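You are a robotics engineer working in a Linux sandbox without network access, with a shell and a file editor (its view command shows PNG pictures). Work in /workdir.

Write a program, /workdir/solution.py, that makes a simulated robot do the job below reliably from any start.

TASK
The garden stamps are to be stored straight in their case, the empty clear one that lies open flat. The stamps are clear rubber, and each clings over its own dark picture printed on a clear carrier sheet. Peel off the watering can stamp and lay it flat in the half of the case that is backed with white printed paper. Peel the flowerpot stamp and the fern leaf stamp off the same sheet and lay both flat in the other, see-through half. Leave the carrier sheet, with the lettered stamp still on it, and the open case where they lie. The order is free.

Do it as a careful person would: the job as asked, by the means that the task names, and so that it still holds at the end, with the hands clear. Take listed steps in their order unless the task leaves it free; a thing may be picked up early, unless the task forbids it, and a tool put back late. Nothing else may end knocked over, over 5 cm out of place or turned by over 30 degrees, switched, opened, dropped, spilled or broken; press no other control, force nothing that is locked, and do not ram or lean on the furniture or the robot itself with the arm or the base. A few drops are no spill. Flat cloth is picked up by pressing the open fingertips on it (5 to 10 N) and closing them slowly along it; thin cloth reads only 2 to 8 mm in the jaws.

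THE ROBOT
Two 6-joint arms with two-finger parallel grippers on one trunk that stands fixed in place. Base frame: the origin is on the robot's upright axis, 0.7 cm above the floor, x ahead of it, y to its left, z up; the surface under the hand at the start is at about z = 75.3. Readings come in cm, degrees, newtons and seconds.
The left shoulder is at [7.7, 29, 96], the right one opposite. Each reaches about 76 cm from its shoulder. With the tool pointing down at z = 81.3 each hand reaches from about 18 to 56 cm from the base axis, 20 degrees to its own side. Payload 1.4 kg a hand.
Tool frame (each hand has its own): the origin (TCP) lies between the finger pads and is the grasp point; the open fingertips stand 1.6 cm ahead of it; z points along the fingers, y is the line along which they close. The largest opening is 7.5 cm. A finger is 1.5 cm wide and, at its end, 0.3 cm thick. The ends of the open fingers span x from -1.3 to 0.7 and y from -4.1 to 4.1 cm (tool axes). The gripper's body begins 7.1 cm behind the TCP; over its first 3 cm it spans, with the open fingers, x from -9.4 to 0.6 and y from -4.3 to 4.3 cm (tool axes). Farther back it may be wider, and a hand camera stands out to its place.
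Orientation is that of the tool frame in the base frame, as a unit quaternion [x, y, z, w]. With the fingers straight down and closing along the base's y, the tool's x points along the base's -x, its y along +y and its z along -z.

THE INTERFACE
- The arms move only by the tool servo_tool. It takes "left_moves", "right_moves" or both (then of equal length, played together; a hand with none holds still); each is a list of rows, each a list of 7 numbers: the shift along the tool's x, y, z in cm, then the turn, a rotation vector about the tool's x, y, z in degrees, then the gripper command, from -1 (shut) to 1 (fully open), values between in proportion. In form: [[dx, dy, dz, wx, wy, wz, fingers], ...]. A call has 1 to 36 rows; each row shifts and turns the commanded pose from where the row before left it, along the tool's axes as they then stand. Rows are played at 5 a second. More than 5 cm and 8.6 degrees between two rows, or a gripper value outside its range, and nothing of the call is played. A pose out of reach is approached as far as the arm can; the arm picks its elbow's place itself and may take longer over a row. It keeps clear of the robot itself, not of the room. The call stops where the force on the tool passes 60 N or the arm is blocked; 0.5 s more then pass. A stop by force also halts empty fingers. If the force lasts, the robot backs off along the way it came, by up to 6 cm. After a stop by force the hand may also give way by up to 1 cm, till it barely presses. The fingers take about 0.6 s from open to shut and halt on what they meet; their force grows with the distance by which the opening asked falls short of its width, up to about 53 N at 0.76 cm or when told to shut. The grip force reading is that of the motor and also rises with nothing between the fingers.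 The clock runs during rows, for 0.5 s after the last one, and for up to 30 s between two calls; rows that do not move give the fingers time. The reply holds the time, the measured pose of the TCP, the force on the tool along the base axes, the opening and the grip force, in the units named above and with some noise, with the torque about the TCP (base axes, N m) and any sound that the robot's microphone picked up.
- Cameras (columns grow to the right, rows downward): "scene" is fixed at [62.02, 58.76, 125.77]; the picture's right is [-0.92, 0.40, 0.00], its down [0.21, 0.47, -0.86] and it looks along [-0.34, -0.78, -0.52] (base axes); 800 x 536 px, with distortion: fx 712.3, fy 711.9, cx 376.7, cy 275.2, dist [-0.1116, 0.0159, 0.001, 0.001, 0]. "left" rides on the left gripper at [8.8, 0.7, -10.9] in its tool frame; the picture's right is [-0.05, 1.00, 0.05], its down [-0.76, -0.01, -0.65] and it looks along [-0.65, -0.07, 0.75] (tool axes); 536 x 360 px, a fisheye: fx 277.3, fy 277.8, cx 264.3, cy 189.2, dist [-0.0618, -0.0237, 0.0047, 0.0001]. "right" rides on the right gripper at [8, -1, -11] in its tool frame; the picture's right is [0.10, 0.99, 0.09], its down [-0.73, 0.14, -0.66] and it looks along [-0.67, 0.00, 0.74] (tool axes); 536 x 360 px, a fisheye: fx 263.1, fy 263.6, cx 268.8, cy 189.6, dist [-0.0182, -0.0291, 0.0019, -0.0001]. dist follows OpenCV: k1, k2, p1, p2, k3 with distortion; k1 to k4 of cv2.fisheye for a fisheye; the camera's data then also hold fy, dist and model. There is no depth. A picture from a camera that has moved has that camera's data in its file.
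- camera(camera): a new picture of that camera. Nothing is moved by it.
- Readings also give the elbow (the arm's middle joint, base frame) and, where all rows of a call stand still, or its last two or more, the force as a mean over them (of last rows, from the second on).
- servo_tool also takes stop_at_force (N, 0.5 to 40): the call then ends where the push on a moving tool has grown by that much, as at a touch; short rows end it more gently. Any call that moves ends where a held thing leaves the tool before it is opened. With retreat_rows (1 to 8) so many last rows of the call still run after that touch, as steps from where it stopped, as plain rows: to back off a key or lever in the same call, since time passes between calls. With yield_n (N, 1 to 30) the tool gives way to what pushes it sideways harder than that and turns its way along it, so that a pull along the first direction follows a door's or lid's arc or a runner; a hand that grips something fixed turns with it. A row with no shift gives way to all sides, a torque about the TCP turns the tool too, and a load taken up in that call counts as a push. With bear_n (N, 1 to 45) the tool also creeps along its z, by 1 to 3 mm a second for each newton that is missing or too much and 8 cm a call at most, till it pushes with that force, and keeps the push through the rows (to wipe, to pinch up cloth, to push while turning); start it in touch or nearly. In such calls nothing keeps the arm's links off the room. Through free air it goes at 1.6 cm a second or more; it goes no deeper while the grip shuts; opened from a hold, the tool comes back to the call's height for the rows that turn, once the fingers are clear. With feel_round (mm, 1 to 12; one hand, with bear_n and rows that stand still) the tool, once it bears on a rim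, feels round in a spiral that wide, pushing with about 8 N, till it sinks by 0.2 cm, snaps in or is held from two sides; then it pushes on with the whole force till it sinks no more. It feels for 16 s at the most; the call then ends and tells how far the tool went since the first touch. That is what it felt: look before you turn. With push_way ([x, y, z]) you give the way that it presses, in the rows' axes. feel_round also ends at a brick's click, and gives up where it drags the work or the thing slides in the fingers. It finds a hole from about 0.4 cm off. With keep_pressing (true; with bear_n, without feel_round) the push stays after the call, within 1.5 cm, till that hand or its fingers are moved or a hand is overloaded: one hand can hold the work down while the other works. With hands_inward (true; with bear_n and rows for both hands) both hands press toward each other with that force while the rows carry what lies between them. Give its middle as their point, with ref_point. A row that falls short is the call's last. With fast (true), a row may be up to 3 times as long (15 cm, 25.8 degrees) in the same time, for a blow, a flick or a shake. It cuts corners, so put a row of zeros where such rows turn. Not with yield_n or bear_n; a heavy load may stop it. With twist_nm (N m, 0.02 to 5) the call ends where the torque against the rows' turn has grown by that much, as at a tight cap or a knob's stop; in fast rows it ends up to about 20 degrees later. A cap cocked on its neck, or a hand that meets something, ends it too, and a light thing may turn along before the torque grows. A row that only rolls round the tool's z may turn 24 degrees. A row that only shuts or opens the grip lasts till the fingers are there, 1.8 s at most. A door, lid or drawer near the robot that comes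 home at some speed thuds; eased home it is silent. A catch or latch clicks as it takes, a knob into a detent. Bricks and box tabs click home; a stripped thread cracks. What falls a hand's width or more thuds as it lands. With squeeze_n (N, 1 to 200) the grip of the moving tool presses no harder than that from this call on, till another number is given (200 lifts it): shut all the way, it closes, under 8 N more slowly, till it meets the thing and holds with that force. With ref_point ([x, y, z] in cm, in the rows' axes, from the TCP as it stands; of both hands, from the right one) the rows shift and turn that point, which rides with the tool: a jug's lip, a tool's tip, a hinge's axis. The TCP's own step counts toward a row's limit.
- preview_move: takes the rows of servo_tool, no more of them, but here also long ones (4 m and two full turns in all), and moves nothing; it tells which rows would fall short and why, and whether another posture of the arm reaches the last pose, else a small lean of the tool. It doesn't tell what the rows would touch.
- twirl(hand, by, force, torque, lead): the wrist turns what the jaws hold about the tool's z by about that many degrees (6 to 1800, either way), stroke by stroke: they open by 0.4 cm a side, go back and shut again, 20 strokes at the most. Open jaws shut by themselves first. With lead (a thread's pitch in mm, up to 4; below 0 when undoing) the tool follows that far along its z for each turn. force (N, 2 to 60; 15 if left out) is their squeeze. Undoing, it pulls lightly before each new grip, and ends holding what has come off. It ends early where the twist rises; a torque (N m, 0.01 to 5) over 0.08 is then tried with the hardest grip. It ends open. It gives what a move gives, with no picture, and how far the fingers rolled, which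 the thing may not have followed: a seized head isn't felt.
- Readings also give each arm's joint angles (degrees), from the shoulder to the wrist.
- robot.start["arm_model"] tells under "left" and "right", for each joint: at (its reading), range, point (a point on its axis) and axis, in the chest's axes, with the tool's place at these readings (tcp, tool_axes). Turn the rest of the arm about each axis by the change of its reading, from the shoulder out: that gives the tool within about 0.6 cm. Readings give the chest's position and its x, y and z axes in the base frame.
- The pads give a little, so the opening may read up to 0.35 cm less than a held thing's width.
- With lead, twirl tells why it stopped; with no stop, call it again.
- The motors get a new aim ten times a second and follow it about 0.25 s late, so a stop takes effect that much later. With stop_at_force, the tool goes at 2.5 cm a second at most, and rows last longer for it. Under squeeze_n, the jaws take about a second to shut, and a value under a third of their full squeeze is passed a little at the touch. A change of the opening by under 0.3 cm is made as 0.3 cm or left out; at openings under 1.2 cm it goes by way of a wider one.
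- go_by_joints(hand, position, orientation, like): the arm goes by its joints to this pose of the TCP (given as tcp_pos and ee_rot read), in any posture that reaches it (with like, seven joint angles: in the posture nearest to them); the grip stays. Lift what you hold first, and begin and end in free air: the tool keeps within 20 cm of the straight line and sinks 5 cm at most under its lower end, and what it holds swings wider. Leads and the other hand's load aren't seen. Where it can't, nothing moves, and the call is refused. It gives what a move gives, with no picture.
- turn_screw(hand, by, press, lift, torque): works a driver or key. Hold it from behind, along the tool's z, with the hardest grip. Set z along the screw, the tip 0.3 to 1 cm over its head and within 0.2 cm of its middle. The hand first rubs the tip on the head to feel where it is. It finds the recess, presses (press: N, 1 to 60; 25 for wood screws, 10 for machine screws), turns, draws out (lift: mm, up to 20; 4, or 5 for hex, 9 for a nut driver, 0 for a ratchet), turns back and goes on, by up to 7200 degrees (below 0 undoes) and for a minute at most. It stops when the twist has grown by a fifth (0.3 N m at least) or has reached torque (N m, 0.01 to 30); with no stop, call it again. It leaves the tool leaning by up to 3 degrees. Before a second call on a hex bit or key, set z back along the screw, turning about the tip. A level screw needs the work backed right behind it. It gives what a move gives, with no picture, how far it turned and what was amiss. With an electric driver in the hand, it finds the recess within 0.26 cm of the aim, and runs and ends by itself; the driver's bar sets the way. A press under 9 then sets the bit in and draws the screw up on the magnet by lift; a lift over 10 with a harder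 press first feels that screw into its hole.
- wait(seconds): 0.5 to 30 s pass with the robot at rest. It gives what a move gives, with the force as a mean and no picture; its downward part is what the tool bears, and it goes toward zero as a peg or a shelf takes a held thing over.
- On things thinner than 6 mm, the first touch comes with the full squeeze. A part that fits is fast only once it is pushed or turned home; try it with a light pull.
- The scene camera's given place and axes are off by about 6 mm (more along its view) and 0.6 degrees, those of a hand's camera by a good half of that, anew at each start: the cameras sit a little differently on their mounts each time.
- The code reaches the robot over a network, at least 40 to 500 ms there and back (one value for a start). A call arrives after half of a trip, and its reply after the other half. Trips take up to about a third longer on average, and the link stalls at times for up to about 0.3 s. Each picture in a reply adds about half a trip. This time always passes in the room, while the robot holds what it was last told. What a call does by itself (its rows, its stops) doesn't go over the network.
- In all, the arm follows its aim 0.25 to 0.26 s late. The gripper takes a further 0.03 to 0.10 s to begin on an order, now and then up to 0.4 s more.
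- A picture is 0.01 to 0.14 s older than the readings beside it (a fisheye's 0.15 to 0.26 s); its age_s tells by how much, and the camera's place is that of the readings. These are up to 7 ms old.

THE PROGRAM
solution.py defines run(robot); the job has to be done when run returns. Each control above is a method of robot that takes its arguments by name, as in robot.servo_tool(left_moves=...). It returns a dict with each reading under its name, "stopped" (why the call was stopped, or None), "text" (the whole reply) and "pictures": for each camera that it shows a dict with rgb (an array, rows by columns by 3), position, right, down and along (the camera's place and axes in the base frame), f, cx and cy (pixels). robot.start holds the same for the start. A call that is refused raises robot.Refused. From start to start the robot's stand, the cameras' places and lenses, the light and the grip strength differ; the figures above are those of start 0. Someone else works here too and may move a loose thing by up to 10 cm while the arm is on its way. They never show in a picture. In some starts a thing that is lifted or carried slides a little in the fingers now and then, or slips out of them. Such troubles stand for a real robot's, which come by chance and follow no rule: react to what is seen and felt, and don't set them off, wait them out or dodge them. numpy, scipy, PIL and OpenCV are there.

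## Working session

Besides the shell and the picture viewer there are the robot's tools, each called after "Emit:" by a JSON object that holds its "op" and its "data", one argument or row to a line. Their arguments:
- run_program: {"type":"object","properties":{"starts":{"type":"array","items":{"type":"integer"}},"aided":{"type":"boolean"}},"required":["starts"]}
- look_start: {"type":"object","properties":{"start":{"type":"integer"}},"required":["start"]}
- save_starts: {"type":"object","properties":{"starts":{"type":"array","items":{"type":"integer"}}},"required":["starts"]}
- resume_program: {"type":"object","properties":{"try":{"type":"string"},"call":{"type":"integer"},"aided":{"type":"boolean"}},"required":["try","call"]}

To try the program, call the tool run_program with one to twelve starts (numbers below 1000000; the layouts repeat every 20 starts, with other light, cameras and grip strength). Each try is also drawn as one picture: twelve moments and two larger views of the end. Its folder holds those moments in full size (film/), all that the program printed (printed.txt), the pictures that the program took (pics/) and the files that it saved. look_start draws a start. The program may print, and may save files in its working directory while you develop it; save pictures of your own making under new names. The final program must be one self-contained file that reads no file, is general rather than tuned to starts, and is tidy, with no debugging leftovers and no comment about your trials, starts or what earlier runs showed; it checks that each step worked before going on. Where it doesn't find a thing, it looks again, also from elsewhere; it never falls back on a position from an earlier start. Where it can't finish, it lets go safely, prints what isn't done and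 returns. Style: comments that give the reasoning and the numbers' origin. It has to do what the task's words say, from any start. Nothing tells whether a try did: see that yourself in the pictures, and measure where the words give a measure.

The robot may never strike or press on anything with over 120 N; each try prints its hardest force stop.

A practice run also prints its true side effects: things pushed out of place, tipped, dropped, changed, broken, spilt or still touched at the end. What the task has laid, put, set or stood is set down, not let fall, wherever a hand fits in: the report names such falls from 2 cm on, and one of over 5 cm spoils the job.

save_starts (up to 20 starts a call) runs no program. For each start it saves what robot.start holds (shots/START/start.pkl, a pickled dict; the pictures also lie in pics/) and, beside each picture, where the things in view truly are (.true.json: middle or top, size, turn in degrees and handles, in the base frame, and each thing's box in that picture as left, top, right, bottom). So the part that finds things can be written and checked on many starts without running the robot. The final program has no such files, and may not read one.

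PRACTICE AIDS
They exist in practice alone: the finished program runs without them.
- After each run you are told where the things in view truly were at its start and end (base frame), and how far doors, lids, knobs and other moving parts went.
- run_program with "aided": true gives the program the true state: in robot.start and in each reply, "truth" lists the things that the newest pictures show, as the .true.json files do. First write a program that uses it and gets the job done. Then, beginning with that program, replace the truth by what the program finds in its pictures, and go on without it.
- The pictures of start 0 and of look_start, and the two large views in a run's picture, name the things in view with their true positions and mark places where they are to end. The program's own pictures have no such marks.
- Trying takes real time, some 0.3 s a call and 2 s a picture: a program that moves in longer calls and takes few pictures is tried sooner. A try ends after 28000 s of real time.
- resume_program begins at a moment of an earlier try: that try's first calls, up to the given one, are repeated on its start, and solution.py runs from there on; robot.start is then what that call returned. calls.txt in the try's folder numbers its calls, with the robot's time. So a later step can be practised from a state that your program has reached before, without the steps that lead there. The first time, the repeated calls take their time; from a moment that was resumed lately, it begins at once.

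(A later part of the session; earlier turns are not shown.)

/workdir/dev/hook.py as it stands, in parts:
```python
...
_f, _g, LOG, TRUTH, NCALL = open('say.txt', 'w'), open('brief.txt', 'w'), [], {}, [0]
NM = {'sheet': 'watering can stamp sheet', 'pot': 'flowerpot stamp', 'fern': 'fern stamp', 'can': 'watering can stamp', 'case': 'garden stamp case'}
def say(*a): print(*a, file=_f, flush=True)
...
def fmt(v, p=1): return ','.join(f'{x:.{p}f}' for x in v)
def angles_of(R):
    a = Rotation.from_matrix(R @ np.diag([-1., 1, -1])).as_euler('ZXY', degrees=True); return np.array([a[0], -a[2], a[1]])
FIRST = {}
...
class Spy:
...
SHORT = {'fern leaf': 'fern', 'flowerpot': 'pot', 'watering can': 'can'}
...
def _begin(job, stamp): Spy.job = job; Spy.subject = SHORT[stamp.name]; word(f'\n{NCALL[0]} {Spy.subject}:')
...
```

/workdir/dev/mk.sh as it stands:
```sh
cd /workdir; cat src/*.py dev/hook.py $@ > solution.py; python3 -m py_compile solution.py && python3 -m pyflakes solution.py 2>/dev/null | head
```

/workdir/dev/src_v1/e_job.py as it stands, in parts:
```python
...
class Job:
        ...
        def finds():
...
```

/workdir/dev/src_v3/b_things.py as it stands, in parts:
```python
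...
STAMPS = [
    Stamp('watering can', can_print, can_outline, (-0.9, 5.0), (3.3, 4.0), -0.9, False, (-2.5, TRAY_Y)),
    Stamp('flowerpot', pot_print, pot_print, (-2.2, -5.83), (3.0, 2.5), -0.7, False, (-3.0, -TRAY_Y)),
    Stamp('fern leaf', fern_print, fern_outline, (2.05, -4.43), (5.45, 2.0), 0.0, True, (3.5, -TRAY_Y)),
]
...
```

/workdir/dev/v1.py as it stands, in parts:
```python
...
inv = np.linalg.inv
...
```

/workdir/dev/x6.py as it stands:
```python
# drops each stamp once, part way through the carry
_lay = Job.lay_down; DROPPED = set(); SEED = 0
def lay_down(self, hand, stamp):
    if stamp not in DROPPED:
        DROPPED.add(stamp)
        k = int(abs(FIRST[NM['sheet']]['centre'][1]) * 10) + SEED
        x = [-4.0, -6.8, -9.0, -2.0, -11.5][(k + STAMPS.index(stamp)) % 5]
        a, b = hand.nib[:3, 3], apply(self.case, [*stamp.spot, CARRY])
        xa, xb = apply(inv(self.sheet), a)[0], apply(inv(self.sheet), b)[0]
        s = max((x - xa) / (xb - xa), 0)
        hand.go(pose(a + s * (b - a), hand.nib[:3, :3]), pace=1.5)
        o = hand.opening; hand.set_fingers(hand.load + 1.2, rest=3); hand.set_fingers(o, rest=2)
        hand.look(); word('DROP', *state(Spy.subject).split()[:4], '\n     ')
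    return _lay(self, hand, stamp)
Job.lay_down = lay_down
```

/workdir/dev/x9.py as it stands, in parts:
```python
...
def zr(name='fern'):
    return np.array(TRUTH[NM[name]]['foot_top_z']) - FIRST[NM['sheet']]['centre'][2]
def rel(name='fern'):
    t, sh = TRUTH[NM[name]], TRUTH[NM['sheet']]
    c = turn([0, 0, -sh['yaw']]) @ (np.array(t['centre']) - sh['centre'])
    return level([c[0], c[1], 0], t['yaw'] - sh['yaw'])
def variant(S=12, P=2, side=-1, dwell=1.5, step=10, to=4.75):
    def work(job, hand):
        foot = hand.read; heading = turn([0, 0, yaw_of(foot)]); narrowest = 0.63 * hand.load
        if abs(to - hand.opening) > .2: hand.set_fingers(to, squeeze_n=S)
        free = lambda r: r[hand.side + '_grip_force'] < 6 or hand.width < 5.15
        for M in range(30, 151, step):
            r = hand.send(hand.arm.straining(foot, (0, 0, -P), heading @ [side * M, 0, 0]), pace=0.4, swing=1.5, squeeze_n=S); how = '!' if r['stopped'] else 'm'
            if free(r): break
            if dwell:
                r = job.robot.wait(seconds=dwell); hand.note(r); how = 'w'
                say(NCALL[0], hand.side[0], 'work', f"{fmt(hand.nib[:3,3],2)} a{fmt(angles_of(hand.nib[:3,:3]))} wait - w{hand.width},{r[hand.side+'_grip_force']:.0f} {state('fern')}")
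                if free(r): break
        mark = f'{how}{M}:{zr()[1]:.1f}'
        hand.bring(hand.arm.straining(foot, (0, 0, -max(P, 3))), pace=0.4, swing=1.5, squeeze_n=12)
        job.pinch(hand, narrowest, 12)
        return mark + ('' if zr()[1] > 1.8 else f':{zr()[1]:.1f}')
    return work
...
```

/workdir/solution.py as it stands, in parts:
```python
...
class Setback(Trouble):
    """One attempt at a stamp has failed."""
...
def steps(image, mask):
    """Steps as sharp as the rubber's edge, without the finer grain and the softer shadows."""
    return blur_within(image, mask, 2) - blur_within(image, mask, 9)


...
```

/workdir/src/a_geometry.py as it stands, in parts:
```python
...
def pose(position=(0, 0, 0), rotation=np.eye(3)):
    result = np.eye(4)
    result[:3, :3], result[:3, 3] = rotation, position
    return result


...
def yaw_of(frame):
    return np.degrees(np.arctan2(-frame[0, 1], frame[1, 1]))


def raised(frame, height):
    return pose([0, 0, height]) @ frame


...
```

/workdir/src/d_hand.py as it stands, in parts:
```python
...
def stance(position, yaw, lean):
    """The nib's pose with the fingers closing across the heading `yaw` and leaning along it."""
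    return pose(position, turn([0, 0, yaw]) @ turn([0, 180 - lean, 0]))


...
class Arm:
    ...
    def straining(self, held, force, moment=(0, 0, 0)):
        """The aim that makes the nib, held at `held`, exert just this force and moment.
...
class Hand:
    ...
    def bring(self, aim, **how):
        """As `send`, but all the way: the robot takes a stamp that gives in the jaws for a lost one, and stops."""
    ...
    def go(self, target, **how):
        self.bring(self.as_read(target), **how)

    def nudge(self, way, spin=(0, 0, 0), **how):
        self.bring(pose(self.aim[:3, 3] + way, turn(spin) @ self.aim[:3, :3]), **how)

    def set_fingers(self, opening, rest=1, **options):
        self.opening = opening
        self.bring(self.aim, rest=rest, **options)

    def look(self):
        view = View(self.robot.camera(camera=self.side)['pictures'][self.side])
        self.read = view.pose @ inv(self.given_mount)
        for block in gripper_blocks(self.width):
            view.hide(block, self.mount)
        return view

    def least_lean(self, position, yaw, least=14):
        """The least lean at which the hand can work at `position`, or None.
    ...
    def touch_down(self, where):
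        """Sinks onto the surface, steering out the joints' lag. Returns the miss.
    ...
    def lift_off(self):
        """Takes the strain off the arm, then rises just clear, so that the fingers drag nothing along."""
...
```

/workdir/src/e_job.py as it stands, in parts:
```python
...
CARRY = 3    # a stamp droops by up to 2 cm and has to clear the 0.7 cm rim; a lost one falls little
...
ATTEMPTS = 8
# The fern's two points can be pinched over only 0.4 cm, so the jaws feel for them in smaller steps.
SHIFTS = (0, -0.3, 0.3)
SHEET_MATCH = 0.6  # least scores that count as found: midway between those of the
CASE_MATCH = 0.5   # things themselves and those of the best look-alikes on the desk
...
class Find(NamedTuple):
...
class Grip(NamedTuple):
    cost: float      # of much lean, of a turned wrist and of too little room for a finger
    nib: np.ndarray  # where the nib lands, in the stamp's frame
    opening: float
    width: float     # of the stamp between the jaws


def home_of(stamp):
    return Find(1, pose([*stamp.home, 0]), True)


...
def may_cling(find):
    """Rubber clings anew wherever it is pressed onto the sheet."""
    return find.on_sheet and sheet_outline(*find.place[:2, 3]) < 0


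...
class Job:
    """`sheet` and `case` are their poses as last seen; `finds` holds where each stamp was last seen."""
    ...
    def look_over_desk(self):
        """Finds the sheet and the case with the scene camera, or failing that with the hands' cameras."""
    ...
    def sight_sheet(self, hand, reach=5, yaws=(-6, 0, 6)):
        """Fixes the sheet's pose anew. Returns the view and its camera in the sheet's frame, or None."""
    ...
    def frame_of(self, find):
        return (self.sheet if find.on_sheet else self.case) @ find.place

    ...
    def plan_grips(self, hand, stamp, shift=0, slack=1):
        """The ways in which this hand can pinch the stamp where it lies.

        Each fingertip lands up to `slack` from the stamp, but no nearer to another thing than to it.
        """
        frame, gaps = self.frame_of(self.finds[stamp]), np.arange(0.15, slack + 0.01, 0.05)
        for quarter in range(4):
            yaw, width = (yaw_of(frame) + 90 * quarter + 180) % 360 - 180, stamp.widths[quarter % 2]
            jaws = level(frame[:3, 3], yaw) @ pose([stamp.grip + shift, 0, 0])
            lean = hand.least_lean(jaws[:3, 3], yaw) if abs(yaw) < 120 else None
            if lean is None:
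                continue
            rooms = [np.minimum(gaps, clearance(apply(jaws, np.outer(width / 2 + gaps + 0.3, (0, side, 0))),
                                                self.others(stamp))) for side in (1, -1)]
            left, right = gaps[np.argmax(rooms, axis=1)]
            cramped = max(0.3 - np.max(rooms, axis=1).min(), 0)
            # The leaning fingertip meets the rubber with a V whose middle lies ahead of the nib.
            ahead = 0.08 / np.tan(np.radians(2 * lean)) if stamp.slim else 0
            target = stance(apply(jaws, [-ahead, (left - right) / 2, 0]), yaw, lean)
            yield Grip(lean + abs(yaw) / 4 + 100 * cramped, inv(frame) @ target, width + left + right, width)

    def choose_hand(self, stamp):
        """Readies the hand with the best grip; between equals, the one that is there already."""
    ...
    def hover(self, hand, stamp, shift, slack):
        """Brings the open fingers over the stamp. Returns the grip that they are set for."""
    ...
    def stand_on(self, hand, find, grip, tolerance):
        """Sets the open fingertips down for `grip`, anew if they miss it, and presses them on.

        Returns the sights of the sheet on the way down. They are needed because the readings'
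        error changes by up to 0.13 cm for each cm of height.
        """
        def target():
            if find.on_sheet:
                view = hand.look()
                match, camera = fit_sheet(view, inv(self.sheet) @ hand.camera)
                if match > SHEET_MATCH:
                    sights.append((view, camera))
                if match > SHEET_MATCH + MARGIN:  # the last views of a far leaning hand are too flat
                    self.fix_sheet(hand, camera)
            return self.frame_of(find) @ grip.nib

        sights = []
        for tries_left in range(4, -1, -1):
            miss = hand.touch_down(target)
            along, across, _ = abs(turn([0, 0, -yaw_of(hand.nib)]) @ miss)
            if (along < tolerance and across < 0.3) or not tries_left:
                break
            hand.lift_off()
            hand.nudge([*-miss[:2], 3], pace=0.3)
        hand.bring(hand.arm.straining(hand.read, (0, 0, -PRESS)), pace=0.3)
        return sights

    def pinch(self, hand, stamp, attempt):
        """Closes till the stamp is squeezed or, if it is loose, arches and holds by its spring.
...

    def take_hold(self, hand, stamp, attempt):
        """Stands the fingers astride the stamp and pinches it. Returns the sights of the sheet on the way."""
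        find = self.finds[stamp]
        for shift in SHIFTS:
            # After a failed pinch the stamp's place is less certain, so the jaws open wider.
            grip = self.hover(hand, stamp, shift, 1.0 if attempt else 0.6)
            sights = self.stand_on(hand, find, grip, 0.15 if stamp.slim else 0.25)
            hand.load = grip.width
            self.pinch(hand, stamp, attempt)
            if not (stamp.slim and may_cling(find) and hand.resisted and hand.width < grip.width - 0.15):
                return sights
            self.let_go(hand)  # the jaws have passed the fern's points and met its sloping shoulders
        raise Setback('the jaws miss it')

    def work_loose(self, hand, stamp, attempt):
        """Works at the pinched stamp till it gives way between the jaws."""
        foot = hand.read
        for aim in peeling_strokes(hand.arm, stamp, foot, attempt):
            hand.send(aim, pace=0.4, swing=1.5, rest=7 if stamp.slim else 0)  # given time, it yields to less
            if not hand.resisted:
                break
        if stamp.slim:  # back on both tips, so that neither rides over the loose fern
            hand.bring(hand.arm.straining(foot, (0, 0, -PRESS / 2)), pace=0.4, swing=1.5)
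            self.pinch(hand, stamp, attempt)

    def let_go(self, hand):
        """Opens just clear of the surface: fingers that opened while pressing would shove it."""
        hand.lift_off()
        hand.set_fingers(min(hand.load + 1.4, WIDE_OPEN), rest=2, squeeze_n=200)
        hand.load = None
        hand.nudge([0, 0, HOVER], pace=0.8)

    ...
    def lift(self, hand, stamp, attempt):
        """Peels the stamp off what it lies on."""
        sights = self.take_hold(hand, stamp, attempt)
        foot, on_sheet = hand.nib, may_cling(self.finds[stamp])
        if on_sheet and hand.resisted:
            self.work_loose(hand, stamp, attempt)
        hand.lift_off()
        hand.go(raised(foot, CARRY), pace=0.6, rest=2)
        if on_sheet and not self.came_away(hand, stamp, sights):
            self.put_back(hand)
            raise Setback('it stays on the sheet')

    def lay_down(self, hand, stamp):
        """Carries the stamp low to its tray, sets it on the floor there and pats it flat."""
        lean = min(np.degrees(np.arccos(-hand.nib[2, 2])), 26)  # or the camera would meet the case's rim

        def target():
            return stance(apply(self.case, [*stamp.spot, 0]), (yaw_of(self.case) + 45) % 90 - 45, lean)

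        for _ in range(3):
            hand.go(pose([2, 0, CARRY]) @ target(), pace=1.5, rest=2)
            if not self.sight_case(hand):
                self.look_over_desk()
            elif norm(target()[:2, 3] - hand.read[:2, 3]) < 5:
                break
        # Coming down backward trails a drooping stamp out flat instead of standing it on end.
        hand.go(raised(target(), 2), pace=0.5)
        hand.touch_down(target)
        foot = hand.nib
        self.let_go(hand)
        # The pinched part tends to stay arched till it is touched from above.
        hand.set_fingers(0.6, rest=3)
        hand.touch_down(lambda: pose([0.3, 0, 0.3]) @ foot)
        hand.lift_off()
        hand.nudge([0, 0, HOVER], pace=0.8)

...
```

```bash
cd /workdir; f(){ awk -v a=$2 -v b=$3 '$1+0>=a && $1+0<=b' runs/031_start$1/say.txt | cut -c1-150 | sed 's/ e[-0-9.,]* / /; s/stopped.*/!/'; echo; }; f 44 115 123; f 9 129 136;  f 9 188 207; f 9 347 353
```

```text
115 r pinch 58.93,-0.17,78.30 a5.2,28.3,-0.0 F-4,-2,5 w3.02,14 pot(-2.2,-5.8) y0 t0 z0.0-0.3 sh0.0,0.0,0.0
116 r pinch 58.90,-0.15,78.27 a5.2,28.3,-0.0 F5,4,6 w2.99,29 pot(-2.2,-5.8) y0 t0 z0.0-0.3 sh0.0,0.0,0.0
117 r pinch 58.90,-0.15,78.27 a5.2,28.3,-0.0 F6,3,7 w2.99,29 pot(-2.2,-5.8) y0 t0 z0.0-0.3 sh0.0,0.0,0.0
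118 r work_loose 58.18,0.01,78.06 a5.2,33.2,0.8 F5,5,7 w2.99,30 pot(-2.2,-5.8) y0 t0 z0.0-0.3 sh0.0,0.0,0.0
119 r work_loose 58.83,-0.13,78.27 a4.9,28.4,0.1 F-1,-0,5 w2.99,28 pot(-2.2,-5.8) y0 t0 z0.0-0.4 sh0.0,0.0,0.0
120 r work_loose 58.24,0.13,78.26 a5.2,33.5,0.8 F-9,-5,1 w2.35,2 pot(-2.0,-5.6) y1 t9 z0.0-1.1 sh0.0,0.0,0.0 !
121 r lift_off 58.26,0.23,78.31 a5.2,33.6,0.9 F0,0,0 w2.11,3 pot(-2.0,-5.6) y1 t9 z0.0-1.3 sh0.0,0.0,0.0
122 r lift_off 58.28,0.19,78.35 a5.2,33.6,0.9 F-0,-0,-0 w2.11,3 pot(-2.0,-5.6) y1 t9 z0.0-1.3 sh0.0,0.0,0.0
123 r lift_off 58.26,0.25,78.42 a5.2,33.6,0.9 F-2,-1,-2 w2.11,2 pot(-2.0,-5.6) y1 t9 z0.0-1.3 sh0.0,0.0,0.0

129 l pinch 56.54,0.91,75.94 a2.9,25.3,0.1 F-3,3,5 w3.0,30 pot(-2.2,-5.8) y0 t0 z0.1-0.4 sh0.0,0.1,0.0
130 l pinch 56.54,0.91,75.94 a2.9,25.3,0.1 F-3,1,5 w3.0,31 pot(-2.2,-5.8) y0 t0 z0.1-0.4 sh0.0,0.1,0.0
131 l work_loose 56.42,0.85,76.04 a2.9,31.7,0.1 F5,-3,7 w3.03,30 pot(-2.2,-5.8) y0 t0 z0.0-0.4 sh0.0,0.1,0.0
132 l work_loose 56.47,0.89,75.93 a2.8,26.0,0.6 F-9,7,6 w3.0,30 pot(-2.2,-5.8) y0 t0 z0.0-0.4 sh0.0,0.1,0.0
133 l work_loose 56.66,0.85,76.37 a3.3,33.1,0.1 F-0,1,0 w2.04,3 pot(-1.8,-5.8) y3 t10 z0.0-1.3 sh0.0,0.1,0.0 !
134 l lift_off 56.66,0.85,76.37 a3.3,33.1,0.1 F0,0,1 w2.04,2 pot(-1.8,-5.8) y3 t10 z0.0-1.3 sh0.0,0.1,0.0
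135 l lift_off 56.62,0.82,76.45 a3.3,33.0,0.2 F3,-2,-1 w2.04,1 pot(-1.8,-5.8) y6 t18 z0.0-1.4 sh0.0,0.1,0.0
136 l lift_off 56.59,0.82,76.47 a3.2,33.0,0.1 F-1,0,-1 w2.04,1 pot(-1.8,-5.8) y6 t19 z0.0-1.4 sh0.0,0.1,0.0

188 l pinch 58.04,1.81,75.95 a-52.9,26.3,0.2 F-5,3,6 w3.07,34 pot(-1.6,-5.5) y31 t0 z0.0-0.3 sh0.0,0.1,0.0
189 l pinch 58.03,1.74,75.96 a-53.0,26.4,0.3 F2,0,7 w3.07,42 pot(-1.6,-5.5) y31 t0 z0.0-0.3 sh0.0,0.1,0.0
190 l pinch 58.03,1.74,75.96 a-53.0,26.4,0.3 F2,-0,7 w3.07,42 pot(-1.6,-5.5) y31 t0 z0.0-0.3 sh0.0,0.1,0.0
191 l work_loose 58.01,1.90,76.04 a-53.1,32.5,0.4 F5,-2,8 w3.07,42 pot(-1.6,-5.5) y31 t0 z0.0-0.3 sh0.0,0.1,0.0
192 l work_loose 58.02,1.79,75.95 a-53.3,26.9,-0.0 F-4,2,6 w3.07,42 pot(-1.6,-5.5) y31 t0 z0.0-0.4 sh0.0,0.1,0.0
193 l work_loose 57.96,1.81,76.08 a-53.4,33.7,0.6 F8,-2,7 w3.07,41 pot(-1.6,-5.5) y31 t0 z0.0-0.3 sh0.0,0.1,0.0
194 l work_loose 58.00,1.74,75.93 a-53.5,26.3,0.0 F-9,5,7 w3.07,42 pot(-1.6,-5.5) y31 t0 z0.0-0.4 sh0.0,0.1,0.0
195 l work_loose 58.03,2.01,76.08 a-53.4,35.7,0.5 F6,-2,8 w3.07,42 pot(-1.5,-5.5) y31 t0 z0.0-0.3 sh0.0,0.1,0.0
196 l work_loose 57.96,1.77,75.93 a-53.6,26.6,0.1 F-8,5,7 w3.07,42 pot(-1.6,-5.5) y31 t0 z0.0-0.5 sh0.0,0.1,0.0
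197 l work_loose 57.97,1.97,76.05 a-53.5,37.6,0.6 F-1,1,9 w3.07,42 pot(-1.5,-5.5) y31 t0 z0.0-0.3 sh0.0,0.1,0.0
198 l work_loose 57.95,1.81,75.96 a-53.6,27.1,-0.1 F-7,4,7 w3.07,42 pot(-1.6,-5.5) y31 t0 z0.0-0.5 sh0.0,0.1,0.0
199 l lift_off 58.10,1.73,76.26 a-53.7,27.6,-0.2 F13,-5,2 w3.07,42 pot(-1.6,-5.5) y31 t0 z0.0-0.5 sh0.0,0.1,0.0
200 l lift_off 58.08,1.74,76.27 a-53.7,27.6,-0.2 F7,-3,1 w3.07,42 pot(-1.6,-5.5) y31 t0 z0.0-0.5 sh0.0,0.1,0.0
201 l lift_off 58.06,1.75,76.31 a-53.7,27.6,-0.2 F0,0,-1 w3.07,42 pot(-1.6,-5.5) y31 t0 z0.0-0.5 sh0.0,0.1,0.0
202 l lift_off 57.71,2.08,76.27 a-53.8,26.5,-0.6 F-13,7,-1 w3.07,42 pot(-1.5,-5.5) y31 t0 z0.1-0.5 sh-0.4,0.3,0.1
203 l lift_off 57.52,2.12,76.31 a-53.9,26.0,-0.8 F-5,2,-2 w3.07,42 pot(-1.5,-5.5) y31 t0 z0.1-0.5 sh-0.6,0.4,0.1
204 l lift_off 57.32,2.23,76.35 a-53.9,25.6,-1.0 F-5,3,-3 w3.07,42 pot(-1.5,-5.5) y31 t0 z0.1-0.6 sh-0.8,0.5,0.1
205 l lift_off 57.29,2.22,76.53 a-53.9,25.4,-1.0 F-3,2,-2 w3.07,42 pot(-1.6,-5.5) y31 t0 z0.3-0.7 sh-0.8,0.5,0.2
206 l lift 57.73,1.94,77.95 a-53.3,25.7,-0.4 F-2,1,0 w1.96,0 pot(-0.7,-5.8) y29 t0 z0.1-0.4 sh-0.8,0.4,0.1 !
207 l lift 57.97,1.83,78.26 a-53.2,26.1,0.1 F8,-3,-2 w1.96,0 pot(-0.7,-5.8) y29 t0 z0.1-0.4 sh-0.8,0.4,0.1

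347 r pinch 56.44,2.37,75.68 a32.5,29.4,0.3 F5,2,8 w3.0,30 pot(-0.7,-5.8) y29 t0 z0.0-0.3 sh-1.7,0.8,0.0
348 r pinch 56.44,2.37,75.68 a32.5,29.4,0.3 F4,4,6 w3.0,30 pot(-0.7,-5.8) y29 t0 z0.0-0.3 sh-1.7,0.8,0.0
349 r work_loose 56.66,2.60,76.00 a32.3,37.4,-0.0 F0,-1,0 w2.18,0 pot(-0.7,-5.8) y29 t0 z0.0-0.3 sh-1.3,0.6,0.0 !
350 r lift_off 56.66,2.60,76.00 a32.3,37.4,-0.0 F-0,-0,-0 w2.18,0 pot(-0.7,-5.8) y29 t0 z0.0-0.3 sh-1.3,0.6,0.0
351 r lift_off 56.42,2.55,75.91 a32.4,36.8,-0.2 F-5,-4,1 w2.15,0 pot(-0.7,-5.8) y29 t0 z0.0-0.3 sh-1.3,0.6,0.0
352 r lift_off 56.40,2.51,75.93 a32.4,36.6,-0.1 F-6,-4,-0 w2.18,0 pot(-0.7,-5.8) y29 t0 z0.0-0.3 sh-1.3,0.6,0.0
353 r lift_off 56.24,2.25,75.95 a32.2,36.0,-0.1 F-5,-3,-1 w2.18,0 pot(-0.7,-5.8) y29 t0 z0.0-0.3 sh-1.3,0.6,0.0
```

```bash
cd /workdir && f(){ awk -v a=$2 -v b=$3 '$1+0>=a && $1+0<=b' runs/031_start$1/say.txt | cut -c1-150 | sed 's/ e[-0-9.,]* / /; s/stopped.*/!/'; echo; }; f 44 124 128; f 9 137 140
cat > dev/t33.py <<'E'
# state of pot/can right after release, and outcome
import sys,re,glob
for d in sorted(glob.glob('runs/'+sys.argv[1]+'*')):
    last=None; o=[]
    for l in open(d+'/say.txt'):
        p=l.split()
        if len(p)>12 and p[2]=='work_loose' and not p[8].startswith('fern'): last=p; stop='stopped' in l
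        if last and re.match('## (bare|COVERED)',l):
            if last[8].startswith(sys.argv[2]): o.append(f"[{float(last[4].split(',')[1]):.0f} {last[7]} {last[8][3:]} {last[9]} {last[10]} {last[11]}{'!' if stop else ''} {p[1]}]")
            last=None
    if o: print(d[5:8],d[14:],*o)
E
for r in 022 026 027 031; do python3 dev/t33.py $r pot; done
```

```text
124 r lift_off 58.06,-0.02,78.48 a5.1,33.0,0.5 F-6,-3,-2 w2.05,0 pot(-1.7,-5.4) y35 t0 z0.0-0.3 sh0.0,0.0,0.0
125 r lift_off 57.79,-0.09,78.42 a5.2,32.4,0.2 F-0,-0,-2 w2.05,0 pot(-1.7,-5.4) y35 t0 z0.0-0.3 sh0.0,0.0,0.0
126 r lift_off 57.82,0.05,79.00 a5.3,32.6,0.3 F-2,-1,-2 w2.05,0 pot(-1.7,-5.4) y35 t0 z0.0-0.3 sh0.0,0.0,0.0
127 r lift 58.87,-0.10,81.36 a5.5,28.5,-0.1 F-0,0,1 w2.05,0 pot(-1.7,-5.4) y35 t0 z0.0-0.3 sh0.0,0.0,0.0

137 l lift_off 56.18,1.09,76.52 a3.3,31.9,0.8 F6,-3,-0 w2.29,0 pot(-1.5,-5.5) y30 t0 z0.0-0.3 sh0.0,0.1,0.0
138 l lift_off 56.22,1.05,76.75 a3.1,32.0,0.8 F2,-0,-1 w2.29,0 pot(-1.5,-5.5) y30 t0 z0.0-0.3 sh0.0,0.1,0.0
139 l lift_off 56.08,1.14,76.90 a3.2,31.8,1.0 F5,-3,-3 w2.29,0 pot(-1.5,-5.5) y30 t0 z0.0-0.3 sh0.0,0.1,0.0
140 l lift 56.34,0.71,79.18 a2.6,25.4,0.3 F-15,9,0 w2.29,0 pot(-1.5,-5.5) y30 t0 z0.0-0.3 sh0.0,0.1,0.0

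022 20 [16 w2.05,2 (-2.2,-5.4) y0 t3 z0.2-1.4 bare]
022 21 [15 w2.52,4 (-2.2,-5.8) y0 t3 z0.1-1.1 bare]
022 24 [20 w2.15,3 (-1.9,-6.0) y1 t5 z0.1-1.3! bare]
022 27 [14 w2.13,3 (-2.0,-5.6) y1 t10 z0.0-1.3! bare]
022 29 [25 w2.07,4 (-2.2,-6.0) y-1 t7 z0.2-1.5! bare]
022 30 [28 w2.15,3 (-2.0,-5.8) y0 t10 z0.1-1.4! bare]
022 32 [21 w2.24,4 (-2.2,-6.2) y0 t9 z0.1-1.5 bare]
022 34 [14 w2.16,3 (-2.1,-5.7) y1 t3 z0.1-1.3! bare]
022 35 [16 w2.12,3 (-2.2,-5.8) y1 t10 z0.1-1.4! bare]
022 38 [14 w2.19,4 (-2.1,-5.9) y0 t8 z0.0-1.3 bare]
022 45 [20 w2.23,4 (-2.1,-5.7) y0 t5 z0.1-1.4! bare]
022 48 [14 w2.52,4 (-2.2,-5.7) y0 t5 z0.0-1.1 bare]
026 22 [35 w2.13,3 (-2.0,-5.8) y0 t5 z0.2-1.4! bare]
026 24 [30 w2.26,4 (-2.1,-5.7) y0 t9 z0.0-1.3 bare]
026 35 [14 w2.04,3 (-2.3,-5.8) y0 t7 z0.0-1.3! bare]
026 38 [19 w2.11,2 (-2.0,-6.0) y0 t5 z0.1-1.4! bare]
027 0 [20 w2.21,3 (-2.1,-6.0) y1 t5 z0.2-1.4! bare]
027 1 [15 w2.14,3 (-2.0,-6.0) y1 t8 z0.1-1.4! bare]
027 5 [12 w2.14,3 (-2.2,-6.1) y0 t8 z0.2-1.5! bare]
027 7 [14 w2.15,3 (-2.1,-5.7) y0 t9 z0.0-1.3! bare]
027 9 [29 w2.26,3 (-1.9,-6.4) y0 t4 z0.2-1.4! bare]
031 40 [18 w2.15,2 (-1.8,-5.4) y1 t7 z0.2-1.5! bare]
031 42 [37 w2.11,2 (-2.0,-5.3) y-1 t5 z0.2-1.4! bare]
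031 44 [34 w2.35,2 (-2.0,-5.6) y1 t9 z0.0-1.1! COVERED] [33 w2.08,2 (-1.4,-5.0) y35 t6 z0.1-1.4! COVERED]
031 46 [18 w2.12,3 (-2.0,-5.5) y1 t4 z0.7-1.9! bare]
031 57 [30 w2.68,2 (-2.2,-5.8) y0 t3 z0.1-0.9 bare]
031 9 [33 w2.04,3 (-1.8,-5.8) y3 t10 z0.0-1.3! COVERED] [30 w2.48,2 (-0.5,-5.7) y32 t6 z0.0-1.1 bare]
```

```bash
cd /workdir && python3 - <<'E'
p='src/e_job.py'; s=open(p).read()
s=s.replace("""        hand.lift_off()
        hand.set_fingers(min(hand.load + 1.4""","""        if hand.resisted:  # what still clings would take the sheet up with it
            hand.set_fingers(hand.width + 0.3)
        hand.lift_off()
        hand.set_fingers(min(hand.load + 1.4""")
s=s.replace("""            yield Grip(lean + abs(yaw) / 4 + 100 * cramped, inv(frame) @ target, width + left + right, width)""",
"""            cost = lean + abs(yaw) / 4 + 100 * cramped + 40 * (quarter % 2)
            yield Grip(cost, inv(frame) @ target, width + left + right, width)""")
s=s.replace("# of much lean, of a turned wrist and of too little room for a finger","# of much lean, a turned wrist, little room for a finger, and pinching crosswise")
open(p,'w').write(s)
s=open('dev/x9.py').read()
s=s[:s.index('def variant')]+'''
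TRIALS = [(1, -.5), (0, -.5), (1, -.3), (1, -.7), (0, -.1), (1, -.1)] * 3
def _run(robot):
    global word
    job = Job(robot); _begin(job, STAMPS[1]); out = word
    word = lambda *a: (say('##', *a), str(a[0])[0] == 's' and out(*a))
    job.look_over_desk()
    for i, g in TRIALS:
        st = STAMPS[i]._replace(grip=g); nm = Spy.subject = SHORT[st.name]
        job.finds = {(st if s.name == st.name else s): Find(1, rel(SHORT[s.name]) @ pose([-.6 * (s is STAMPS[0]), 0, 0]), True) for s in STAMPS}
        h = job.choose_hand(st); job.take_hold(h, st, 0); foot = h.nib; w = h.width
        back = home_of(st).place @ inv(job.frame_of(job.finds[st])) @ foot; back = stance([*back[:2, 3], 0], yaw_of(back), 0)
        out(f"{nm}{g}[{angles_of(foot[:3,:3])[1]:.0f} x{h.miss[0]:.1f}")
        if h.resisted: job.work_loose(h, st, 0)
        if h.resisted: job.let_go(h); ok = False; out('HELD]')
        else: h.lift_off(); h.go(raised(foot, CARRY), pace=0.6, rest=2); job.sight_sheet(h); ok = zr(nm)[1] > 2; out(f"t{TRUTH[NM[nm]]['tilt']}]" if ok else 'LOST]')
        if ok:
            t = job.sheet @ back; back = stance(back[:3, 3], yaw_of(back), h.least_lean(t[:3, 3], yaw_of(t)) or 46); h.go(raised(job.sheet @ back, CARRY), swing=3, pace=.6)
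            h.touch_down(lambda: job.sheet @ back); f = h.nib; job.let_go(h)
            h.set_fingers(0.6, rest=3); h.look(); t = job.sheet @ rel(nm); t = pose(t[:3, 3] + [0, 0, .3], f[:3, :3])
            h.touch_down(lambda: t); h.bring(h.arm.straining(h.read, (0, 0, -5)), pace=0.3); h.lift_off(); h.nudge([0, 0, 4]); h.look()
        else:
            h.set_fingers(7, squeeze_n=200); h.load = None
        if abs(yaw_of(rel(nm))) > 8 or zr(nm)[1] > .55: out(f'y{yaw_of(rel(nm)):.0f}' + ('z' if zr(nm)[1] > .55 else ''))
'''
open('dev/x10.py','w').write(s)
E
sh dev/mk.sh dev/x10.py
```

```text
(no output)
```

Emit:
{"op": "run_program", "data": {
  "starts": [9,44,42],
  "aided": true
}}

```text
start 9: the program ran to its end; ended at 1310 s after 1045 calls; force stops 0; side effects: none; picture: runs/032_start9/film.png
truly, at the start (base frame, cm): watering can stamp middle [58.7, 12.7, 75.6], turned 4.0 degrees; garden stamp case cover tray top [40.9, 13.4, 75.5], turned -86.0 degrees; flowerpot stamp middle [57.6, 1.8, 75.6], turned 4.0 degrees; garden stamp case base tray top [42.0, -1.5, 75.5], turned -86.0 degrees; fern stamp middle [61.7, 3.5, 75.6], turned 4.0 degrees; garden stamp case middle [42.0, -1.6, 75.6], turned -86.0 degrees; garden stamp case lid middle [40.9, 14.0, 75.5], turned to 90.0 degrees (shut 0.0, open 90.0); garden stamp case sleeve middle [40.9, 13.5, 75.3], turned to -0.0 degrees (shut 0.0, open 5.0); garden stamp case spine middle [41.4, 6.0, 75.3], turned to 90.0 degrees (shut 0.0, open 90.0); watering can stamp sheet middle [59.4, 7.8, 75.4], turned 4.0 degrees; thank-you stamp middle [59.3, 8.4, 75.6], turned 4.0 degrees
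truly, at the end (base frame, cm): watering can stamp middle [57.8, 15.7, 75.6], turned 0.0 degrees; garden stamp case cover tray top [40.9, 13.4, 75.5], turned -86.0 degrees; flowerpot stamp middle [57.0, 5.5, 75.6], turned 0.0 degrees; garden stamp case base tray top [42.0, -1.5, 75.5], turned -86.0 degrees; fern stamp middle [60.9, 6.2, 75.6], turned 0.0 degrees; watering can stamp sheet middle [58.8, 10.5, 75.4], turned 0.0 degrees; thank-you stamp middle [58.8, 11.1, 75.6], turned 0.0 degrees; garden stamp case spine middle [41.4, 6.0, 75.3], turned to 90.0 degrees (shut 0.0, open 90.0); garden stamp case middle [42.0, -1.6, 75.6], turned -86.0 degrees; garden stamp case sleeve middle [40.9, 13.5, 75.3], turned to -0.0 degrees (shut 0.0, open 5.0); garden stamp case lid middle [40.9, 14.0, 75.5], turned to 90.0 degrees (shut 0.0, open 90.0); desk mat middle [76.1, 10.6, 75.3], turned -90.0 degrees; moth stamp middle [81.5, 4.2, 75.6], turned -92.0 degrees; cardstock sheet middle [62.6, 33.1, 75.2], its own corners [[53.4, 39.4, 75.2], [53.6, 26.7, 75.2], [71.7, 26.8, 75.2], [71.5, 39.5, 75.2]], 100% lying open; daisy stamp sheet middle [86.4, 4.1, 75.4], turned -92.0 degrees; tea stamp case spine middle [79.0, -16.9, 76.6], turned to -0.0 degrees (shut 0.0, open 90.0)
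truly, parts that move: garden stamp case lid turns from 0 (shut) to 90 (open) degrees: 90 at the start, 90 to 90 on the way, 90 at the end; garden stamp case sleeve turns from 0 (shut) to 5 (open) degrees: -0 at the start, -0 to -0 on the way, -0 at the end; garden stamp case spine turns from 0 (shut) to 90 (open) degrees: 90 at the start, 90 to 90 on the way, 90 at the end; tea stamp case spine turns from 0 (shut) to 90 (open) degrees: -0 at the start, -0 to -0 on the way, -0 at the end

start 44: the program ran to its end; ended at 2000 s after 1335 calls; force stops 0; side effects: none; picture: runs/032_start44/film.png
truly, at the start (base frame, cm): watering can stamp middle [60.1, 10.0, 77.3], turned 6.0 degrees; garden stamp case cover tray top [42.2, 10.0, 77.2], turned -84.0 degrees; flowerpot stamp middle [59.3, -1.0, 77.3], turned 6.0 degrees; garden stamp case base tray top [43.8, -4.8, 77.2], turned -84.0 degrees; fern stamp middle [63.4, 0.9, 77.3], turned 6.0 degrees; garden stamp case lid middle [42.2, 10.6, 77.2], turned to 90.0 degrees (shut 0.0, open 90.0); garden stamp case sleeve middle [42.2, 10.2, 77.0], turned to -0.0 degrees (shut 0.0, open 5.0); garden stamp case middle [43.8, -4.9, 77.3], turned -84.0 degrees; garden stamp case spine middle [43.0, 2.7, 77.1], turned to 90.0 degrees (shut 0.0, open 90.0); thank-you stamp middle [60.8, 5.6, 77.3], turned 6.0 degrees; watering can stamp sheet middle [60.9, 5.0, 77.2], turned 6.0 degrees; cardstock sheet middle [63.2, 30.4, 77.0], its own corners [[53.9, 36.3, 77.0], [54.5, 23.6, 77.0], [72.6, 24.6, 77.0], [71.9, 37.2, 77.0]], 100% lying open; cardstock sheet middle [62.1, 45.9, 77.0], its own corners [[52.3, 50.9, 77.0], [54.0, 38.3, 77.0], [71.9, 40.9, 77.0], [70.2, 53.4, 77.0]], 100%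 lying open
truly, at the end (base frame, cm): watering can stamp middle [59.4, 10.7, 77.3], turned 6.0 degrees; garden stamp case cover tray top [42.2, 10.0, 77.2], turned -84.0 degrees; flowerpot stamp middle [58.6, -0.5, 77.4], turned 5.0 degrees; garden stamp case base tray top [43.8, -4.8, 77.2], turned -84.0 degrees; fern stamp middle [63.1, 1.4, 77.4], turned 5.0 degrees; watering can stamp sheet middle [60.7, 5.6, 77.2], turned 5.0 degrees; thank-you stamp middle [60.6, 6.1, 77.4], turned 5.0 degrees; garden stamp case middle [43.8, -4.9, 77.3], turned -84.0 degrees; garden stamp case spine middle [43.0, 2.7, 77.1], turned to 90.0 degrees (shut 0.0, open 90.0); garden stamp case sleeve middle [42.2, 10.2, 77.0], turned to -0.0 degrees (shut 0.0, open 5.0); garden stamp case lid middle [42.2, 10.6, 77.2], turned to 90.0 degrees (shut 0.0, open 90.0); desk mat middle [77.9, 7.1, 77.0], turned -85.0 degrees; moth stamp middle [83.7, 1.3, 77.3], turned -87.0 degrees; tea stamp case spine middle [81.3, -19.0, 78.3], turned to -0.0 degrees (shut 0.0, open 90.0); best-wishes stamp middle [88.4, 1.6, 77.3], turned -87.0 degrees; daisy stamp sheet middle [88.6, 1.6, 77.2], turned -87.0 degrees
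truly, parts that move: garden stamp case lid turns from 0 (shut) to 90 (open) degrees: 90 at the start, 90 to 90 on the way, 90 at the end; garden stamp case sleeve turns from 0 (shut) to 5 (open) degrees: -0 at the start, -0 to -0 on the way, -0 at the end; garden stamp case spine turns from 0 (shut) to 90 (open) degrees: 90 at the start, 90 to 90 on the way, 90 at the end; tea stamp case spine turns from 0 (shut) to 90 (open) degrees: -0 at the start, -0 to -0 on the way, -0 at the end

start 42: the program ran to its end; ended at 1689 s after 1367 calls; force stops 0; side effects: none; picture: runs/032_start42/film.png
truly, at the start (base frame, cm): watering can stamp middle [62.1, 8.3, 76.1], turned 5.0 degrees; garden stamp case cover tray top [44.3, 8.8, 76.1], turned -85.0 degrees; flowerpot stamp middle [61.0, -2.6, 76.1], turned 5.0 degrees; garden stamp case base tray top [45.5, -6.1, 76.1], turned -85.0 degrees; fern stamp middle [65.2, -0.9, 76.1], turned 5.0 degrees; garden stamp case lid middle [44.2, 9.4, 76.0], turned to 90.0 degrees (shut 0.0, open 90.0); garden stamp case sleeve middle [44.3, 8.9, 75.8], turned to -0.0 degrees (shut 0.0, open 5.0); garden stamp case spine middle [44.9, 1.4, 75.9], turned to 90.0 degrees (shut 0.0, open 90.0); garden stamp case middle [45.5, -6.2, 76.1], turned -85.0 degrees; thank-you stamp middle [62.7, 3.9, 76.1], turned 5.0 degrees; watering can stamp sheet middle [62.8, 3.3, 76.0], turned 5.0 degrees; cardstock sheet middle [65.8, 28.7, 75.8], its own corners [[56.6, 34.8, 75.8], [56.9, 22.1, 75.8], [75.0, 22.5, 75.8], [74.6, 35.2, 75.8]], 100% lying open
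truly, at the end (base frame, cm): watering can stamp middle [65.1, 9.2, 76.2], turned 6.0 degrees; garden stamp case cover tray top [44.3, 8.8, 76.1], turned -85.0 degrees; flowerpot stamp middle [64.1, -2.4, 76.2], turned 5.0 degrees; garden stamp case base tray top [45.5, -6.1, 76.1], turned -85.0 degrees; fern stamp middle [68.6, 0.0, 76.2], turned 5.0 degrees; watering can stamp sheet middle [66.2, 4.2, 76.0], turned 5.0 degrees; thank-you stamp middle [66.1, 4.8, 76.2], turned 5.0 degrees; garden stamp case middle [45.5, -6.2, 76.1], turned -85.0 degrees; garden stamp case spine middle [44.9, 1.4, 75.9], turned to 90.0 degrees (shut 0.0, open 90.0); desk mat middle [83.4, 5.6, 75.9], turned -85.0 degrees; garden stamp case sleeve middle [44.3, 8.9, 75.8], turned to -0.0 degrees (shut 0.0, open 5.0); garden stamp case lid middle [44.2, 9.4, 76.0], turned to 90.0 degrees (shut 0.0, open 90.0); moth stamp middle [89.1, -0.6, 76.1], turned -86.0 degrees; tea stamp case spine middle [82.6, -21.2, 77.1], turned to -0.0 degrees (shut 0.0, open 90.0); best-wishes stamp middle [93.8, -0.3, 76.1], turned -86.0 degrees; daisy stamp sheet middle [94.0, -0.3, 76.0], turned -86.0 degrees
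truly, parts that move: garden stamp case lid turns from 0 (shut) to 90 (open) degrees: 90 at the start, 90 to 90 on the way, 90 at the end; garden stamp case sleeve turns from 0 (shut) to 5 (open) degrees: -0 at the start, -0 to -0 on the way, -0 at the end; garden stamp case spine turns from 0 (shut) to 90 (open) degrees: 90 at the start, 90 to 90 on the way, 90 at the end; tea stamp case spine turns from 0 (shut) to 90 (open) degrees: -0 at the start, -0 to -0 on the way, -0 at the end; tea stamp case sleeve turns from 0 (shut) to 5 (open) degrees: -0 at the start, -0 to -0 on the way, -0 at the end; butterfly stamp case spine turns from 0 (shut) to 90 (open) degrees: 0 at the start, 0 to 0 on the way, 0 at the end
```

```bash
cd /workdir; for d in runs/032*; do echo $d; cut -c1-900 $d/brief.txt; echo; done
```

```text
runs/032_start42

0 pot: pot-0.5[35 x0.2 s2 t11] can-0.5[30 x0.0 s2 t2] pot-0.3[37 x-0.1 s7 HELD] pot-0.7[37 x0.1 s2 t5] can-0.1[32 x-0.0 s7 HELD] pot-0.1[37 x0.1 s7 HELD] pot-0.5[37 x0.1 s7 HELD] can-0.5[32 x-0.0 s2 t2] pot-0.3[37 x0.1 s7 HELD] pot-0.7[37 x-0.2 s7 HELD] can-0.1[36 x-0.1 s7 HELD] pot-0.1[37 x-0.2 s1 t4] pot-0.5[38 x0.0 s2 t6] can-0.5[35 x0.2 s6 t0] pot-0.3[40 x0.1 s7 HELD] pot-0.7[40 x0.1 s1 t9] can-0.1[36 x-0.1 s7 HELD] pot-0.1[40 x0.1 s7 HELD] 

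runs/032_start44

0 pot: pot-0.5[30 x0.1 s1 t7] can-0.5[26 x0.1 s2 t3] pot-0.3[30 x0.1 s7 HELD] pot-0.7[26 x-0.2 s1 t9] can-0.1[24 x0.2 s7 HELD] pot-0.1[32 x0.1 s7 HELD] pot-0.5[29 x-0.1 s2 t6] can-0.5[22 x-0.1 s2 t2] pot-0.3[32 x-0.1 s1 t10] pot-0.7[27 x0.1 s2 t5] can-0.1[24 x-0.1 s2 t7] pot-0.1[30 x0.1 s7 HELD] pot-0.5[27 x0.2 s1 t7] can-0.5[25 x0.1 s2 t2] pot-0.3[29 x-0.0 s1 t7] pot-0.7[30 x0.1 s1 t6] can-0.1[25 x0.2 s7 HELD] pot-0.1[30 x0.2 s7 HELD] 

runs/032_start9

0 pot: pot-0.5[25 x0.1 s1 t8] can-0.5[15 x0.0 s2 t3] pot-0.3[23 x0.0 s1 t8] pot-0.7[27 x0.2 s7 HELD] can-0.1[16 x0.1 s7 308 !! left hand out of reach, approached as far as the arm can: row 1 (row 1: the arm can't take that pose from this
HELD] pot-0.1[30 x-0.2 s7 HELD] pot-0.5[27 x-0.0 s7 HELD] can-0.5[18 x0.1 s2 t7] pot-0.3[20 x0.0 s7 HELD] pot-0.7[23 x0.1 s7 HELD] can-0.1[13 x-0.1 s2 t3] pot-0.1[20 x0.1 s7 HELD] pot-0.5[19 x0.1 s2 t10] can-0.5[15 x0.1 s2 LOST] pot-0.3[20 x0.0 s7 HELD] pot-0.7[21 x0.1 s2 t7] can-0.1[15 x0.1 t10] pot-0.1[18 x-0.0 s1 t3] 
```

```bash
cd /workdir && python3 - <<'E'
p='src/e_job.py'; s=open(p).read()
s=s.replace("""# The fern's two points can be pinched over only 0.4 cm, so the jaws feel for them in smaller steps.
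SHIFTS = (0, -0.3, 0.3)
""","")
a,b=s.index("    def take_hold("),s.index("    def work_loose(")
c=s.index("    def let_go(")
s=s[:a]+s[b:c]+'''    def take_hold(self, hand, stamp, attempt):
        """Pinches the stamp and works it loose. Returns the sights of the sheet on the way down.

        While it holds fast, the grip is shifted: the fern's points are only 0.4 cm wide and may lie
        to either side, and the others yield the sooner the nearer to the edge they are pinched.
        """
        find = self.finds[stamp]
        for shift in (0, -0.3, 0.3) if stamp.slim else (0, -0.15, -0.3):
            # After a failed attempt the stamp's place is less certain, so the jaws open wider.
            grip = self.hover(hand, stamp, shift, 1.0 if attempt else 0.6)
            sights = self.stand_on(hand, find, grip, 0.15 if stamp.slim else 0.2)
            hand.load = grip.width
            self.pinch(hand, stamp, attempt)
            if not may_cling(find):
                return sights
            if hand.resisted and hand.width > grip.width - 0.15:  # any less, and the jaws are on a slope
                self.work_loose(hand, stamp, attempt)
            if not hand.resisted or grip.width != stamp.widths[0]:  # crosswise, even a loose stamp stays flat
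                return sights
            self.let_go(hand)
        raise Setback('it holds fast')

'''+s[c:]
s=s.replace("""        foot, on_sheet = hand.nib, may_cling(self.finds[stamp])
        if on_sheet and hand.resisted:
            self.work_loose(hand, stamp, attempt)
""","""        foot = hand.nib
""").replace("        if on_sheet and not self.came_away","        if may_cling(self.finds[stamp]) and not self.came_away")
open(p,'w').write(s)
p='src/b_things.py'; s=open(p).read()
s=s.replace("(3.3, 4.0), -0.9,","(3.3, 4.0), -0.75,")
open(p,'w').write(s)
p='dev/hook.py'; s=open(p).read()
s=s.replace("""sh{fmt(np.array(sh['centre'])-s0['centre'])}\"""","""sh{fmt(np.array(sh['centre'])-s0['centre'])}/{fmt((np.array(TRUTH[NM['case']]['centre'])-FIRST[NM['case']]['centre'])[:2])}\"""")
open(p,'w').write(s)
E
sh dev/mk.sh dev/x6.py; python3 -c "exec(open('solution.py').read())"; rm -f say.txt brief.txt
```

```text
(no output)
```

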